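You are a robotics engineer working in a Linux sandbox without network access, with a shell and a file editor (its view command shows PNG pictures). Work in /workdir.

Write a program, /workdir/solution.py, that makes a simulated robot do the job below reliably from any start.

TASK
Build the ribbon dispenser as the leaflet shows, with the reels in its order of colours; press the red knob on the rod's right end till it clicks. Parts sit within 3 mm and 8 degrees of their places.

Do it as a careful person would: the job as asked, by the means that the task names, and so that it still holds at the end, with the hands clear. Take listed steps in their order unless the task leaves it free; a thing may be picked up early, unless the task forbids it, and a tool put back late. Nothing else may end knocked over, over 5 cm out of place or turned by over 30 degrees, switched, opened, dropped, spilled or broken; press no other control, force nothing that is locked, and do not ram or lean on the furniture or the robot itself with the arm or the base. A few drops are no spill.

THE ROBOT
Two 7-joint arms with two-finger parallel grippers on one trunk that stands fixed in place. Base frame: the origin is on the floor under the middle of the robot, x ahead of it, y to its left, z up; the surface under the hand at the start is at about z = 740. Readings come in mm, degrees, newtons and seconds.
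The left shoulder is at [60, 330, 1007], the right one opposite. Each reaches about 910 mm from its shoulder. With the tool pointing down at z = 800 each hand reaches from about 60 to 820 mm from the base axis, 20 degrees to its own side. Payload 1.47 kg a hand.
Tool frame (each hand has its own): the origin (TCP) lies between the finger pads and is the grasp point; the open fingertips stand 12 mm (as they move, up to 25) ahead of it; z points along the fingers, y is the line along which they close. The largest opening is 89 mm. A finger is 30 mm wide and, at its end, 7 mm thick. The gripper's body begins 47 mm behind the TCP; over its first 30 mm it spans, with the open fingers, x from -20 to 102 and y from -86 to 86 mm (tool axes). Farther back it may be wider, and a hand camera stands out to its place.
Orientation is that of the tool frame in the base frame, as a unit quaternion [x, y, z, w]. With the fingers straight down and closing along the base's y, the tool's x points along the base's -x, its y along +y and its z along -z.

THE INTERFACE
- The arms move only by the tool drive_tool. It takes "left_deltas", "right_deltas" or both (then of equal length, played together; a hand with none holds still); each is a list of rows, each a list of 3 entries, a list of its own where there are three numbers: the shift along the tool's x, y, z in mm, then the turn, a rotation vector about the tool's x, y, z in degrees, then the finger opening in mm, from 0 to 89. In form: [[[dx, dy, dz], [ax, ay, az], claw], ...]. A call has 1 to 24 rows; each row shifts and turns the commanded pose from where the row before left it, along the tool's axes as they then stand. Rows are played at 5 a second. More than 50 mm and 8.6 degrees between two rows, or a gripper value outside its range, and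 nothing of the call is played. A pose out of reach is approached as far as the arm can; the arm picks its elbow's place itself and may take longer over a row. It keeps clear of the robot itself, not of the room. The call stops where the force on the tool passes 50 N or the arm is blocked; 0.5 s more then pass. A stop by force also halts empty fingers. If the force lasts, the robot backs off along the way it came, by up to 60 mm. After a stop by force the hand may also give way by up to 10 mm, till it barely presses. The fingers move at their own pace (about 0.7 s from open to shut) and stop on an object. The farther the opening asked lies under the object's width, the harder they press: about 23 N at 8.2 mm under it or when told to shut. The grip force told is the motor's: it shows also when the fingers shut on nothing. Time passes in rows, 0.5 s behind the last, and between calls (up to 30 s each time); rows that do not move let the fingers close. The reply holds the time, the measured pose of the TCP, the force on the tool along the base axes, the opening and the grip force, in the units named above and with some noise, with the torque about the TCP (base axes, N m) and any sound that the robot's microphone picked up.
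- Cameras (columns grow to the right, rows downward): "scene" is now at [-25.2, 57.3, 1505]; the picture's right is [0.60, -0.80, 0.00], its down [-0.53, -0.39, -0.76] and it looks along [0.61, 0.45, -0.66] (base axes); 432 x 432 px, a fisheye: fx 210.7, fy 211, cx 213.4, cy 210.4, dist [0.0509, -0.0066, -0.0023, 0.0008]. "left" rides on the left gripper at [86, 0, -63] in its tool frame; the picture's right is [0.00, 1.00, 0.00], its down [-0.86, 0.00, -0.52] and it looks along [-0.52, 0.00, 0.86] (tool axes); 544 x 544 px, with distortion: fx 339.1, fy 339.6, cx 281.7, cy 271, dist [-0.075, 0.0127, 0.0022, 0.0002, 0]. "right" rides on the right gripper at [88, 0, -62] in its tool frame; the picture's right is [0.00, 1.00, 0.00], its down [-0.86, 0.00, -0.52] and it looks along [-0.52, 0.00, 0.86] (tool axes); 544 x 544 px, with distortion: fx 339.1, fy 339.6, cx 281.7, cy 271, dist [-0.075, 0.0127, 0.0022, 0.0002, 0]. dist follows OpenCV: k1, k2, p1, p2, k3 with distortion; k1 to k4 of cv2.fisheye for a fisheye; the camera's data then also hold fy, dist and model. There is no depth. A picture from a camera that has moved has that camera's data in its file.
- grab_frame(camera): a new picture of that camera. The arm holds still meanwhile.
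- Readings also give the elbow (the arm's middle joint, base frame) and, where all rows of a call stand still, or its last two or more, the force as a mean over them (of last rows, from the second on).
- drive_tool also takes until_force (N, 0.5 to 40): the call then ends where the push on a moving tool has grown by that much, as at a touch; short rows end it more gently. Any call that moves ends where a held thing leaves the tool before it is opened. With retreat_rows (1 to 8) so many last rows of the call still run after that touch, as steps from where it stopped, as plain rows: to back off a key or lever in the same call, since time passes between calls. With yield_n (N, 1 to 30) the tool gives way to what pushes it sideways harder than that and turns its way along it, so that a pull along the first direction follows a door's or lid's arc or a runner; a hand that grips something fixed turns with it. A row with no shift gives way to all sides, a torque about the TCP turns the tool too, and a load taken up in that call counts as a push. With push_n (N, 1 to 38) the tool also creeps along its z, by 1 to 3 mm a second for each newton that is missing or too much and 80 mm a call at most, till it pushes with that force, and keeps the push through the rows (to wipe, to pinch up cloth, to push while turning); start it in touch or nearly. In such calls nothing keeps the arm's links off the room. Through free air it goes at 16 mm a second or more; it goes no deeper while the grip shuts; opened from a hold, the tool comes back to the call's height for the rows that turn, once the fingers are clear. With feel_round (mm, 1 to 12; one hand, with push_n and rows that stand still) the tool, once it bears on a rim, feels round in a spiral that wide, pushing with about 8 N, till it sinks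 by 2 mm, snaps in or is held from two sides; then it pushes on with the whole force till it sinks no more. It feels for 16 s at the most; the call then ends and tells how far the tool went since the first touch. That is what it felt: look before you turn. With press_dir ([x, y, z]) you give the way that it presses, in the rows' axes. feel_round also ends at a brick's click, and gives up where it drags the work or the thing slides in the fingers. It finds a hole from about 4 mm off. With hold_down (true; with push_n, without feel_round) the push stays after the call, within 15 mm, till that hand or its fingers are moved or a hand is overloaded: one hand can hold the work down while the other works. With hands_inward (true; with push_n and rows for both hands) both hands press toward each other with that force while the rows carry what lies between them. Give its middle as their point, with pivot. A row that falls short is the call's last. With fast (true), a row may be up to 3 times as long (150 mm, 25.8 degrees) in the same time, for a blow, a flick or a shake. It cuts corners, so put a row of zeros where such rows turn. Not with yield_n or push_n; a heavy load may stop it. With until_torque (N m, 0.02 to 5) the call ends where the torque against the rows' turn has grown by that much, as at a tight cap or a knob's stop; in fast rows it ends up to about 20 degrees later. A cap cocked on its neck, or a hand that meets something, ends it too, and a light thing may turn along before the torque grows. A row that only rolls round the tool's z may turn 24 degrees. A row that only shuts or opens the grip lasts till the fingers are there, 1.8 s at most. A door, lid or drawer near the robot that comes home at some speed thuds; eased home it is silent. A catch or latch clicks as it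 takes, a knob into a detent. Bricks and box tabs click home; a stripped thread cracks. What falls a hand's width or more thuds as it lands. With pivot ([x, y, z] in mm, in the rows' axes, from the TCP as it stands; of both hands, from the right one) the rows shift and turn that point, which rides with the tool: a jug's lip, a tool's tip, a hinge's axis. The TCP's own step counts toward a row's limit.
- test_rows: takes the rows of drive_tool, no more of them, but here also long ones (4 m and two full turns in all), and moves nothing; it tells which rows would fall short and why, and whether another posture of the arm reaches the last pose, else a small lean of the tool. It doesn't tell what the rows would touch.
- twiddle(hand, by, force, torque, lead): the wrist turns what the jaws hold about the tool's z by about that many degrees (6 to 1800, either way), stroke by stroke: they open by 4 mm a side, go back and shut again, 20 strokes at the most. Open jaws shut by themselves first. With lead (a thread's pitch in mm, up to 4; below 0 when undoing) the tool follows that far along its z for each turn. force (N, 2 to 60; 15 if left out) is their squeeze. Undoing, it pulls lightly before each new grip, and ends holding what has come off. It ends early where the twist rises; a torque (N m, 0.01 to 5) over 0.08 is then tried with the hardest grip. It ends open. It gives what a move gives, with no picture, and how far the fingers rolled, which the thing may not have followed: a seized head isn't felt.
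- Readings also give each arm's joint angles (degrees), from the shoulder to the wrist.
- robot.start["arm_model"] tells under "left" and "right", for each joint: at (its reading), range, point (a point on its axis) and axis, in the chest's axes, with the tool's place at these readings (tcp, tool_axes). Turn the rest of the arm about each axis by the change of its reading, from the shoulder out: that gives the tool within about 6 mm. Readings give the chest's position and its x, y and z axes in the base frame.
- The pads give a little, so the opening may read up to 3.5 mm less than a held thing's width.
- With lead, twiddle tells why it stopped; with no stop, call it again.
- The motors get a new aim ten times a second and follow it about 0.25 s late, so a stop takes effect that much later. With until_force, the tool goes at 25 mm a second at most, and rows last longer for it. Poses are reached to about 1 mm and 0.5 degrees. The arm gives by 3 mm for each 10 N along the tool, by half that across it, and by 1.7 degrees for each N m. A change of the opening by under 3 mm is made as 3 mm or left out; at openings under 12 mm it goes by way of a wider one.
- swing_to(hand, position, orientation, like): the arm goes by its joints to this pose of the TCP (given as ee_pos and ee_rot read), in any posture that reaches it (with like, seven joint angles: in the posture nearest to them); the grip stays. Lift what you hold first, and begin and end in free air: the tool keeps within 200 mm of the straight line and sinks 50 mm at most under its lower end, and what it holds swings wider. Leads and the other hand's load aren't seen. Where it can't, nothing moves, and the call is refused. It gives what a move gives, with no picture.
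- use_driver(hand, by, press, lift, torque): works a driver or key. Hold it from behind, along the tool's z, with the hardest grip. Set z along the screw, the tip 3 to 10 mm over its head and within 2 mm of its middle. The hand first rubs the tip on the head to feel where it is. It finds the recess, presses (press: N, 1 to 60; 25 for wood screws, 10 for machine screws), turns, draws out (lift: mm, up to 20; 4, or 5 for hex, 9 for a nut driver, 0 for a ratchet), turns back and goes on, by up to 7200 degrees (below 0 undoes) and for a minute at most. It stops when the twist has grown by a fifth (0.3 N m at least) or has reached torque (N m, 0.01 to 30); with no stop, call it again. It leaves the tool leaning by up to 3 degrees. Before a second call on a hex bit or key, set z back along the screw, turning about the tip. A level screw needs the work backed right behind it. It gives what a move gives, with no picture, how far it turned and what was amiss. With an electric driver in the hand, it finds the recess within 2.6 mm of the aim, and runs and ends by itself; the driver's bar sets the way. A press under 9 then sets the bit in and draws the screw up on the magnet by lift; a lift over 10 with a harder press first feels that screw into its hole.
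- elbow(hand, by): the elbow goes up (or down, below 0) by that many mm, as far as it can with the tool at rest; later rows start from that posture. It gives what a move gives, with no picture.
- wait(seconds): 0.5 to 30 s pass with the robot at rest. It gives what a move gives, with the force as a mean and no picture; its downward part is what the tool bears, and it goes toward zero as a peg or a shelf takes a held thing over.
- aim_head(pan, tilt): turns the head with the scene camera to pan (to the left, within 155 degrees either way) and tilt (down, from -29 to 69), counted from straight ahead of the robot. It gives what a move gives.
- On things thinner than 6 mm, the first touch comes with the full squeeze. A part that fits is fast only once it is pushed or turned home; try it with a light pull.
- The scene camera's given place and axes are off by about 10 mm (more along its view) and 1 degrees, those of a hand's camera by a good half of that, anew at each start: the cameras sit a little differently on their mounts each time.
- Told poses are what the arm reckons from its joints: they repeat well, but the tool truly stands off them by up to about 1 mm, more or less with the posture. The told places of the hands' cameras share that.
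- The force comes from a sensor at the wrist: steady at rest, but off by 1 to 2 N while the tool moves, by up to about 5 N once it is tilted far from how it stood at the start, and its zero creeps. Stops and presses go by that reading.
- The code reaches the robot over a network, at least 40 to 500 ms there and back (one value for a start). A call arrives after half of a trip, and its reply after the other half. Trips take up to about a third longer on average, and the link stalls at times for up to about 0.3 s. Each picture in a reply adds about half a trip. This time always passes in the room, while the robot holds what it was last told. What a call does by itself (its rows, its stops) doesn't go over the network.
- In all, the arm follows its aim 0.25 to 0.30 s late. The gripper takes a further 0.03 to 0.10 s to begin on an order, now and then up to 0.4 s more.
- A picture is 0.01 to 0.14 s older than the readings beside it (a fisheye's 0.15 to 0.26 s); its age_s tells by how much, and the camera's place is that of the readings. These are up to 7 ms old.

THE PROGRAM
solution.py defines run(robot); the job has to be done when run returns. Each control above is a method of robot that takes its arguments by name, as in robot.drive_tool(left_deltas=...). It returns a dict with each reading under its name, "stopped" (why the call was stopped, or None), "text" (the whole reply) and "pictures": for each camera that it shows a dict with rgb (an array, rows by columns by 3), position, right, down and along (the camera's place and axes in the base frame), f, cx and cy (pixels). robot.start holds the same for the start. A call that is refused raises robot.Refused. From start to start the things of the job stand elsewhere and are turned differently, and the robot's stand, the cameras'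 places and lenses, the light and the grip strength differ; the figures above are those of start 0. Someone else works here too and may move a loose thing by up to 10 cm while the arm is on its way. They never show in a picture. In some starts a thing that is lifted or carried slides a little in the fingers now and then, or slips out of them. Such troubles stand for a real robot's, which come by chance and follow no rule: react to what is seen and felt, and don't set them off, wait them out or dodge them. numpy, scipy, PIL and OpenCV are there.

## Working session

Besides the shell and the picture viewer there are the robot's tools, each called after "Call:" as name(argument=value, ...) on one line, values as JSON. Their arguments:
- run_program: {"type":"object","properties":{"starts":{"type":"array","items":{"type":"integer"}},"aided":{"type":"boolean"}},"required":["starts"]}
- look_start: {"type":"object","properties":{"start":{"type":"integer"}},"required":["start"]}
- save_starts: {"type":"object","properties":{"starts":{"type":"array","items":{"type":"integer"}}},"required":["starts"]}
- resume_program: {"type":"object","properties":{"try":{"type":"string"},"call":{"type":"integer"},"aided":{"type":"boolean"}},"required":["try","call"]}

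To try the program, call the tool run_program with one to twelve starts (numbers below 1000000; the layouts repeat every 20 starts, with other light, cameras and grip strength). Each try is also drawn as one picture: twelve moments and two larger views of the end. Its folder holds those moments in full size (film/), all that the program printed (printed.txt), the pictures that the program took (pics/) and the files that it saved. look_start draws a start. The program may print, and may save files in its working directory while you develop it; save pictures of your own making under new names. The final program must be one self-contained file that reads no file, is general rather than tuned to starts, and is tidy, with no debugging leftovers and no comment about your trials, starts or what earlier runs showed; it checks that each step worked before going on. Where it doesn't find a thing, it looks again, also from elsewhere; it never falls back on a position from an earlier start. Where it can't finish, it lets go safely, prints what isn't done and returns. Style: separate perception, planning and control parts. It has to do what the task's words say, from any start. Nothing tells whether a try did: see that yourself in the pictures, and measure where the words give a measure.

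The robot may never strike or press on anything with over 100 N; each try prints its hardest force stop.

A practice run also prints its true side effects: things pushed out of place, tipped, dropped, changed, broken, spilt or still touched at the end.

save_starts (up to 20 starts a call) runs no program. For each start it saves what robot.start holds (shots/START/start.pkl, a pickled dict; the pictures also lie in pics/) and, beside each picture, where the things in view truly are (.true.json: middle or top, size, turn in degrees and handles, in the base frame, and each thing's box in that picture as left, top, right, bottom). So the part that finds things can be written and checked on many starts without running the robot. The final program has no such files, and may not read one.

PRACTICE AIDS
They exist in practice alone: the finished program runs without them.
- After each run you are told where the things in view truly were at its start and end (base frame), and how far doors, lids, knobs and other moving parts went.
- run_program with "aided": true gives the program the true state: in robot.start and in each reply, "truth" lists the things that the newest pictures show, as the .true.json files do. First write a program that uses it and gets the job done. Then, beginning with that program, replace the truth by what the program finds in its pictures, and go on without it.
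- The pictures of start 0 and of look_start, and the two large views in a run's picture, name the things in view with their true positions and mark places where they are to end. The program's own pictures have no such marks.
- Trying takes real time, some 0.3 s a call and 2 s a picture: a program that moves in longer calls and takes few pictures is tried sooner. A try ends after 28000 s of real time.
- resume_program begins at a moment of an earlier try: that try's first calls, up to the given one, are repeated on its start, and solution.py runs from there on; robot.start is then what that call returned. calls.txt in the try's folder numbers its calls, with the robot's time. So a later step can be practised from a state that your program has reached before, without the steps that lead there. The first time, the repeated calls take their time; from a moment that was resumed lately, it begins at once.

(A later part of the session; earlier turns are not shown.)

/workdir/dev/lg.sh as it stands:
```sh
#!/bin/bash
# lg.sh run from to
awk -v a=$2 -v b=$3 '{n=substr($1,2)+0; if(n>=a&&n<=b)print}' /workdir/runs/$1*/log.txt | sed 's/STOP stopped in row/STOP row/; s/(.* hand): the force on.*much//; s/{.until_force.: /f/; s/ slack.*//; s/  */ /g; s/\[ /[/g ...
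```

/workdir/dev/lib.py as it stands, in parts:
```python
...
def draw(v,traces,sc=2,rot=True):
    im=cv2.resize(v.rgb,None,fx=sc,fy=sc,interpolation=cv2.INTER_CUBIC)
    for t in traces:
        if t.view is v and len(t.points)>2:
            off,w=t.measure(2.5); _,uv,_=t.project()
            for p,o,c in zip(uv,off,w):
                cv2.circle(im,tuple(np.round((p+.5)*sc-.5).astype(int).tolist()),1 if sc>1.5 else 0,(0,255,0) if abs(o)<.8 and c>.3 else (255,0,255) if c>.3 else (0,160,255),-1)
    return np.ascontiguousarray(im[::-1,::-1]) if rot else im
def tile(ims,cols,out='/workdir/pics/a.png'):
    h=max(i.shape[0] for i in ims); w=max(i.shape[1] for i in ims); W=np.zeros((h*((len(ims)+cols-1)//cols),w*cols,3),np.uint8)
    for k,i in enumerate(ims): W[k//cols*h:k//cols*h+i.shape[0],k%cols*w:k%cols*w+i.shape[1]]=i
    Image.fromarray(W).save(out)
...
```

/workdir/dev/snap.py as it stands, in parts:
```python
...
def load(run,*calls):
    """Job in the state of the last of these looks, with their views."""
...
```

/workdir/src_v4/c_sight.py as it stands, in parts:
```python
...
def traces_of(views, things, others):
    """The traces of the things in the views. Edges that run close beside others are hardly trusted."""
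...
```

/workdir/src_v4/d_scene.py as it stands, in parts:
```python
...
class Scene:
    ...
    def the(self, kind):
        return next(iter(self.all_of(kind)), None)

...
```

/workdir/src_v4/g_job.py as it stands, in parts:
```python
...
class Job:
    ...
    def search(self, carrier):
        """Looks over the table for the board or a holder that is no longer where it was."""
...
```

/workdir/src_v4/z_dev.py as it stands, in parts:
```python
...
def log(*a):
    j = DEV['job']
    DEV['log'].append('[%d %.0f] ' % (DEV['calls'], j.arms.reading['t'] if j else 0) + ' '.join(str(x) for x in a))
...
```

```bash
cd /workdir; cat > dev/margins.py <<'E'
import re,glob,sys,collections,numpy as np
D=collections.defaultdict(list)
for p in sys.argv[1:]:
  for f in sorted(glob.glob('/workdir/runs/%s*/log.txt'%p)):
    last=''
    for l in open(f):
        m=re.search(r'(follow) \[.*?\] ([\w ]+) (True|False).*agree ([\d.]+)',l)
        if m: last=m[2]; D['follow',m[2]].append((float(m[4]),m[3][0],f.split('/')[-2][1:],l.split()[0][1:]))
        m=re.search(r'(sees) \[.*?\] (\w+) (\w+) .*agree ([\d.]+)',l)
        if m: D['sees',m[2],'on board' if last=='board' else ''].append((float(m[4]),m[3][0],f.split('/')[-2][1:],l.split()[0][1:]))
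        m=re.search(r'(gauge) \[.*?\] (\w+) (\w+) .*agree ([\d. ]+)',l)
        if m: D['gauge',m[2]].append((max(map(float,m[4].split())),m[3][0],f.split('/')[-2][1:],l.split()[0][1:]))
for k in sorted(D):
    v=sorted(D[k]); print(k,len(v),'med %.2f'%v[len(v)//2][0],' '.join('%.2f%s(%s:%s)'%(a,b,c.replace('_start','.'),d) for a,b,c,d in v[:5]))
E
python3 dev/margins.py 017 018 019
```

```text
('follow', 'board') 902 med 0.74 0.04F(17.23:35) 0.08F(19.37:377) 0.52T(17.31:330) 0.52T(18.34:401) 0.53T(18.33:312)
('follow', 'plate holder') 355 med 0.78 0.60T(17.30:109) 0.60T(19.35:113) 0.61T(17.25:85) 0.61T(17.30:197) 0.62T(17.31:112)
('follow', 'reel holder') 252 med 0.86 0.73T(17.22:288) 0.73T(18.27:242) 0.74T(17.20:308) 0.75T(19.40:590) 0.78T(17.20:333)
('follow', 'rod holder') 157 med 0.69 0.10F(17.27:420) 0.21F(18.27:423) 0.45T(17.27:418) 0.47T(17.27:450) 0.48T(17.27:440)
('gauge', 'bar') 14 med 0.68 0.49T(17.26:480) 0.60T(17.32:444) 0.63T(17.23:477) 0.63T(18.33:470) 0.65T(18.27:484)
('gauge', 'cheek') 41 med 0.76 0.60T(17.29:96) 0.65T(18.27:101) 0.65T(19.35:102) 0.65T(19.39:70) 0.67T(18.29:103)
('gauge', 'divider') 75 med 0.76 0.43T(17.20:197) 0.64T(17.32:106) 0.66T(18.29:132) 0.67T(18.27:178) 0.67T(18.27:203)
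('gauge', 'knob') 15 med 0.62 0.55T(17.24:419) 0.56T(18.27:435) 0.57T(17.23:431) 0.60T(17.22:431) 0.60T(17.25:418)
('gauge', 'reel') 82 med 0.89 0.80T(17.21:328) 0.83T(17.23:332) 0.84T(17.25:235) 0.85T(17.22:359) 0.85T(17.25:290)
('gauge', 'rod') 17 med 0.65 0.53T(18.29:376) 0.56T(18.27:394) 0.57T(17.22:386) 0.57T(17.26:387) 0.58T(17.31:381)
('sees', 'bar', '') 61 med 0.53 0.35T(17.21:426) 0.36T(19.40:834) 0.37T(19.40:817) 0.40T(17.32:430) 0.40T(18.33:449)
('sees', 'bar', 'on board') 14 med 0.51 0.31T(17.30:467) 0.40T(18.27:490) 0.45T(18.34:478) 0.48T(18.33:476) 0.49T(18.29:488)
('sees', 'board', 'on board') 55 med 0.88 0.70T(17.23:49) 0.72T(18.34:38) 0.73T(19.39:38) 0.75T(19.39:36) 0.78T(17.23:47)
('sees', 'cheek', '') 138 med 0.76 0.51T(17.29:81) 0.56T(18.29:61) 0.57T(18.34:61) 0.58T(18.29:89) 0.59T(19.35:87)
('sees', 'cheek', 'on board') 50 med 0.74 0.65T(19.37:89) 0.66T(17.29:141) 0.66T(19.37:149) 0.69T(17.20:81) 0.70T(17.25:78)
('sees', 'divider', '') 240 med 0.75 0.46T(17.29:146) 0.49T(18.34:117) 0.49T(18.34:172) 0.54T(17.31:112) 0.54T(18.34:144)
('sees', 'divider', 'on board') 142 med 0.75 0.05F(19.37:361) 0.07F(19.37:410) 0.09F(19.37:487) 0.11F(19.37:351) 0.12F(19.37:306)
('sees', 'knob', '') 51 med 0.69 0.05F(17.27:450) 0.06F(17.27:440) 0.08F(17.27:460) 0.10F(17.27:430) 0.49T(17.23:418)
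('sees', 'knob', 'on board') 15 med 0.62 0.40T(19.40:781) 0.54T(18.34:451) 0.57T(18.29:459) 0.58T(17.20:475) 0.61T(17.21:422)
('sees', 'reel', '') 261 med 0.86 0.66T(18.34:253) 0.70T(18.27:244) 0.71T(17.25:219) 0.72T(18.27:216) 0.75T(17.27:232)
('sees', 'reel', 'on board') 88 med 0.52 0.31T(17.26:281) 0.31T(17.26:309) 0.31T(19.40:615) 0.32T(17.23:338) 0.32T(19.40:565)
('sees', 'rod', '') 48 med 0.82 0.61T(18.27:382) 0.66T(18.34:358) 0.68T(17.22:372) 0.69T(17.32:339) 0.69T(18.29:362)
('sees', 'rod', 'on board') 18 med 0.51 0.08F(18.34:401) 0.17F(18.34:396) 0.24T(18.34:405) 0.38T(17.31:403) 0.39T(17.27:411)
```

```bash
cd /workdir; dev/lg.sh 018_start34 392 406; dev/lg.sh 018_start27 416 428;  cat > dev/t9.py <<'E'
exec(open('/workdir/dev/snap.py').read())
ims=[]
for run,n,kind in (('018_start34',396,'rod'),('018_start34',401,'rod'),('018_start34',405,'rod'),('018_start27',423,'knob')):
    J,views=load(run,n); v=views[0]; S=J.scene
    th=[S.the('rod')] if kind=='rod' else [S.the('rod holder')]+S.load(S.the('rod holder'))
    tr=traces_of(views,th,S.things); print([len(t.points) for t in tr])
    ims.append(draw(v,tr,1,rot=False)[::-1,::-1])
tile(ims,2,'/workdir/pics/a.png')
E
python3 dev/t9.py
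```

```text
[392 664] follow [392] board True [498.6 -46.3 739.8] yaw -90.7 moved [0.19 0.22 -0. ] agree 0.63
[393 666] l 4 f3} p [508.7 62.2 793.3] e [-0.2 7. 0.4 -0.2 -0.2 -0. ] F [-0.3 0. 0. ] w 21.7 STOP row 3 
[394 668] l 3 p [509. 62.1 792.1] e [0.2 -0.1 -1.2 -0.1 -0.1 -0. ] F [-0.28 0.07 -0.36] w 36.5 
[395 669] l 6 p [509.6 63. 842.6] e [0.5 0.1 0.1 0.1 0.1 -0. ] F [-0.1 0. -0.6] w 36.5 
[396 669] follow [396] board True [498.5 -46.1 739.8] yaw -90.6 moved [-0.17 -0.12 0.01] agree 0.66
[396 669] sees [396] rod False [0.44 -0.13 -0.22 0. -0.11 0.07] agree 0.17
[397 673] l 12 p [368.4 420.4 978.2] e [-1.6 0.4 -1.6 -0.1 0.3 -0. ] F [-0.3 -0.1 -0.4] w 36.5 
[400 677] r 7 p [455.1 26.9 940. ] e [-0.1 0.4 0. -0.1 0.1 -0. ] F [0.63 -0.03 -0.14] w 88.7 
[401 677] follow [401] board True [497.7 -45.7 739.8] yaw -90.6 moved [-0.38 -0.81 0.04] agree 0.52
[401 677] sees [401] rod False [0.42 -0.21 -0.12 -0. -0.04 0.06] agree 0.08
[402 679] l 2 p [369.9 419.8 979.4] e [-0.1 -0.2 -0.4 0.2 -0.1 -0.1] F [-0.1 -0.2 -0.6] w 36.5 
[404 681] r 4 p [451.8 17.1 940.1] e [0.2 0.1 0.1 -0.1 -0. 0.2] F [0.37 0.26 -0.06] w 88.7 
[405 681] follow [405] board True [498. -45.9 739.8] yaw -90.5 moved [0.24 0.31 0.06] agree 0.64
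[405 681] sees [405] rod True [1.77 -0.26 -0.18 -0. -0.07 0.15] agree 0.24
[405 681] == fetch knob real 1386 cpu 117
[405 681] grasp right knob cost 9.5 tilt 0 hold [8. -0. 16. 0. 0. 180.]
[405 681] grasp right knob cost 9.5 tilt 0 hold [8. -0. 16. 0. 0. 180.]
[416 718] l 11 p [371.3 421.1 979.4] e [1.3 1.1 -0.7 0.2 -0.1 0.2] F [0.1 0.1 0. ] w 36.0 
[418 727] r 39 p [323.6 -12.4 845.6] e [0.4 -0. 0.6 -0.1 -0. -0. ] F [-0.17 -0.21 -0.63] w 88.8 
[419 727] follow [419] rod holder True [303. -4.3 740.1] yaw -88.5 moved [-0.08 -0.93 -0.33] agree 0.58
[419 727] sees [419] knob True [0.58 1.33 -0.06 -0. 0.48 -0.56] agree 0.79
[419 727] bore 419 [1. 0. -0.]
[420 729] r 7 p [312.2 -13.6 802.2] e [0.3 -0.3 0.5 -0. 0.2 0. ] F [-0.3 -0.2 -0.5] w 28.8 
[421 729] follow [421] rod holder True [302.3 -4.5 740.1] yaw -88.5 moved [0.11 -0.69 0.03] agree 0.51
[421 729] sees [421] knob True [0.35 1.72 -0.14 0. -0.21 -0.54] agree 0.64
[422 731] r 4 f4.0} p [305.7 -12.9 780.1] e [-0.2 -0.3 -0.1 0.1 -0.2 -0. ] F [0.1 -0.4 -0.1] w 28.8 
[423 731] follow [423] rod holder False [302.3 -4.5 740.1] yaw -88.5 moved [0. 0. 0.] agree 0.21
[423 731] sees [423] knob True [0.67 1.48 -0.16 0. -0.53 -0.9 ] agree 0.50
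[424 733] r 2 f4.0} p [305.2 -12.4 776.9] e [0.4 0.4 -0.4 0.2 0.1 -0.2] F [-0.3 -0.3 -0.6] w 28.8 
[425 735] r 3 p [306.1 -12.2 778. ] e [1. 0.3 1. 0.2 -0.2 0.3] F [0.68 -0.18 1.38] w 21.6 
[426 737] r 10 p [305.3 -13. 785.4] e [-0.5 -0.7 -0.3 -0. -0. 0.2] F [-0.34 -0.22 -0.67] w 21.6 
[427 740] r 10 p [305.1 -13. 799.2] e [-0.3 -0.2 -0.3 -0. -0. 0.1] F [-0.22 -0.19 -0.74] w 21.6 
[428 741] r 3 p [305.1 -13.2 816. ] e [-0.1 -0.3 0.7 -0. -0. 0. ] F [-0.1 -0.2 -0.6] w 21.6 
[78]
[89]
[101]
[144, 94, 101]
```

View /workdir/pics/a.png

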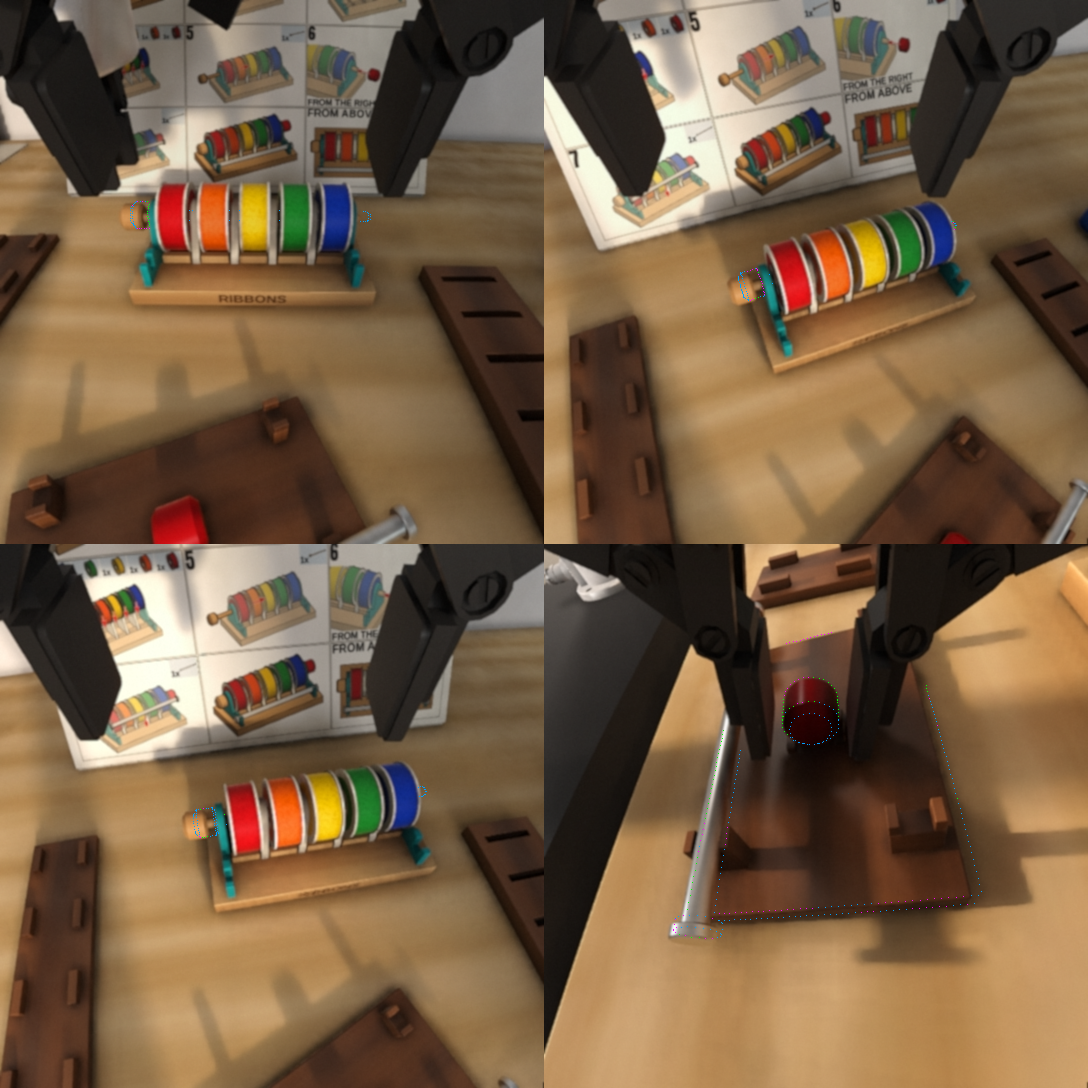

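```bash
cd /workdir; cat dev/ed.py; cat dev/t7.py; python3 dev/t7.py > /tmp/t7_before.txt 2>&1; tail -22 /tmp/t7_before.txt | cut -c1-200
```

```text
A,B,C,D,E,F,G=['/workdir/src/'+n for n in('a_geometry.py','b_models.py','c_sight.py','d_scene.py','e_planning.py','f_control.py','g_job.py')]; Z='/workdir/src/z_dev.py'
def sub(f,a,b):
    s=open(f).read(); assert a in s,a; open(f,'w').write(s.replace(a,b,1))
def block(f,a,b,new):
    s=open(f).read(); i=s.index(a); j=s.index(b,i) if b else len(s); open(f,'w').write(s[:i]+new+s[j:])
exec(open('/workdir/dev/t6.py').read().split("if __name__")[0])
class Fake:
    def __init__(s,r): s.start=r
for s in map(int,sys.argv[1:]):
    S,views=survey(s); assert S.take_stock(views) is None; order=S.read_order()
    J=Job(Fake(pickle.load(open(f'data/s{s}/r3.pkl','rb'))['reply'])); J.scene=S; P=J.planner=Planner(S,J.arms)
    t0=time.time(); b=S.the('board'); here=b.pose(); site=P.site(); t1=time.time()
    b.link.pose=inverse(S.table.pose())@site
    out=[]
    def go(p,h,pl):
        c,g,way,hold=P.grasp(h,p,pl)
        past=fingertip(g.width)-carry(inverse(hold),[0,0,42] if p.kind in('cheek','divider') else [0,0,0])[2]
        w=P.place_way(h,p,pl,hold)[1]
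        out.append('%s%.0f/%.0f/%.0f,%.0f'%(p.kind[0],c,past,tilt(p.pose()@way@hold),tilt(b.pose()@pl@w@hold))); p.put(b,pl,ON_BOARD[p.kind])
    for k,sl in PLATES: go(min((p for p in S.all_of(k) if p.parent is not b),key=lambda p:p.pose()[0,3]),'right',SLOTS[sl])
    for r,bay in zip(order,BAYS): go(r,'left',bay)
    go(S.the('rod'),'left',ROD_PLACE); go(S.the('knob'),'right',KNOB_PLACE); go(S.the('bar'),'left',BAR_PLACE)
    print(s,'t%.0f'%(time.time()-t1),*out,flush=True)
```

```bash
cd /workdir; export OMP_NUM_THREADS=1; (python3 dev/t7.py 0 1 2 3 4 5 6 7 8 9 > /tmp/t7_b1.txt 2>&1 &  python3 dev/t7.py 10 11 12 13 14 15 16 17 18 19 > /tmp/t7_b2.txt 2>&1; wait); cat /tmp/t7_b1.txt /tmp/t7_b2.txt | cut -c1-220
```

```text
0 t9 c2/20/1,0 c5/16/12,12 d3/20/1,0 d2/20/0,0 d1/20/0,0 d1/20/1,0 r5/17/2,15 r2/22/10,10 r2/22/10,10 r2/22/9,10 r6/17/0,15 r6/20/0,0 k17/6/8,0 b8/4/0,35
1 t7 c2/20/0,0 c2/20/0,0 d1/20/0,0 d2/20/0,0 d1/20/0,0 d1/20/1,0 r5/17/0,15 r2/22/10,10 r4/22/20,20 r2/22/10,10 r6/17/1,15 r6/20/0,0 k10/9/1,0 b8/4/0,35
2 t7 c2/20/1,0 c2/20/0,0 d1/20/1,0 d2/20/1,0 d1/20/0,0 d1/20/0,0 r5/17/0,15 r2/22/9,10 r4/22/20,20 r2/22/10,10 r6/17/1,15 r8/20/0,0 k9/9/1,0 b8/4/0,35
3 t8 c2/20/0,0 c5/16/12,12 d2/20/0,0 d2/20/0,0 d1/20/0,0 d1/20/1,0 r5/17/0,15 r2/22/9,10 r2/22/10,10 r2/22/8,10 r6/17/0,15 r6/20/0,0 k18/6/8,0 b8/4/0,35
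4 t7 c2/20/0,0 c5/16/12,12 d1/20/1,0 d2/20/0,0 d1/20/0,0 d1/20/0,0 r5/17/0,15 r2/22/10,10 r2/22/10,10 r2/22/9,10 r6/17/0,15 r6/20/0,0 k11/9/1,0 b8/4/0,35
5 t8 c2/20/0,0 c2/20/0,0 d1/20/0,0 d2/20/0,0 d1/20/0,0 d1/20/1,0 r5/17/0,15 r2/22/10,10 r5/22/12,10 r2/22/10,10 r6/17/0,15 r6/20/0,0 k11/9/1,0 b8/4/0,35
6 t8 c2/20/0,0 c5/16/12,12 d5/16/12,12 d2/20/0,0 d1/20/0,0 d1/20/1,0 r6/17/0,15 r2/22/9,10 r3/22/10,10 r4/22/0,0 r10/12/10,10 r5/20/0,0 k10/9/0,0 b8/4/0,35
7 t7 c2/20/1,0 c2/20/0,0 d1/20/1,0 d2/20/0,0 d1/20/0,0 d1/20/1,0 r5/17/0,15 r2/22/10,10 r2/22/10,10 r2/22/10,10 r6/17/0,15 r6/20/0,0 k11/9/0,0 b8/4/0,35
8 t7 c2/20/0,0 c2/20/0,0 d1/20/0,0 d2/20/0,0 d1/20/0,0 d1/20/1,0 r5/17/0,15 r2/22/9,10 r2/22/10,10 r2/22/10,10 r8/17/7,12 r6/20/0,0 k12/6/8,0 b8/4/0,35
9 t7 c2/20/0,0 c2/20/0,0 d1/20/1,0 d2/20/0,0 d1/20/0,0 d1/20/1,0 r5/17/0,15 r2/22/10,10 r5/22/13,10 r2/22/10,10 r6/17/0,15 r11/20/0,0 k10/9/0,0 b8/4/0,35
10 t8 c4/20/0,0 c5/16/12,12 d5/16/12,12 d5/16/12,12 d5/16/12,12 d6/16/12,12 r5/17/0,15 r2/22/10,10 r2/22/10,10 r2/22/10,10 r7/12/2,8 r6/20/0,0 k11/9/1,8 b8/4/0,35
11 t7 c2/20/0,0 c2/20/1,0 d1/20/0,0 d2/20/0,0 d1/20/0,0 d1/20/1,0 r5/17/0,15 r2/22/10,10 r2/22/10,10 r4/22/0,0 r8/17/10,12 r6/20/0,0 k10/9/0,0 b8/4/0,35
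12 t7 c2/20/0,0 c4/20/0,0 d1/20/0,0 d2/20/0,0 d1/20/0,0 d1/20/1,0 r5/17/0,15 r2/22/10,10 r2/22/10,10 r2/22/10,10 r6/17/1,15 r6/20/0,0 k15/9/1,0 b8/4/0,35
13 t7 c2/20/0,0 c2/20/0,0 d1/20/1,0 d2/20/0,0 d1/20/0,0 d1/20/0,0 r5/17/0,15 r2/22/10,10 r2/22/10,10 r2/22/10,10 r6/17/1,15 r11/20/0,0 k10/9/1,0 b8/4/0,35
14 t7 c2/20/0,0 c2/20/0,0 d1/20/1,0 d2/20/0,0 d1/20/0,0 d1/20/0,0 r5/17/0,15 r2/22/10,10 r2/22/10,10 r2/22/10,10 r7/12/1,8 r14/14/0,0 k10/9/0,0 b8/4/0,35
15 t8 c4/20/0,0 c7/16/12,12 d5/16/12,12 d5/16/12,12 d5/16/12,12 d5/16/12,12 r5/17/0,15 r2/22/10,10 r2/22/9,10 r4/22/0,0 r8/17/10,12 r6/20/0,0 k13/9/1,8 b8/4/0,35
16 t8 c2/20/0,0 c4/20/0,0 d1/20/1,0 d2/20/0,0 d1/20/0,0 d1/20/0,0 r5/17/0,15 r2/22/10,10 r2/22/10,10 r2/22/6,10 r6/17/0,15 r6/20/0,0 k17/6/1,0 b8/4/0,35
17 t8 c2/20/0,0 c5/16/12,12 d5/16/12,12 d2/20/0,0 d1/20/0,0 d1/20/1,0 r7/12/1,8 r2/22/10,10 r2/22/10,10 r4/22/10,10 r8/7/2,0 r6/20/0,0 k18/6/8,0 b8/4/0,35
18 t7 c2/20/0,0 c2/20/0,0 d1/20/1,0 d2/20/0,0 d1/20/0,0 d1/20/1,0 r5/17/0,15 r2/22/9,10 r2/22/10,10 r2/22/10,10 r6/12/0,7 r6/20/0,0 k10/9/1,0 b8/4/0,35
19 t7 c2/20/0,0 c5/16/12,12 d3/20/0,0 d2/20/0,0 d1/20/0,0 d1/20/1,0 r5/17/0,15 r2/22/10,10 r2/22/10,10 r2/22/8,10 r6/17/0,15 r6/20/0,0 k10/9/0,0 b8/4/0,35
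```

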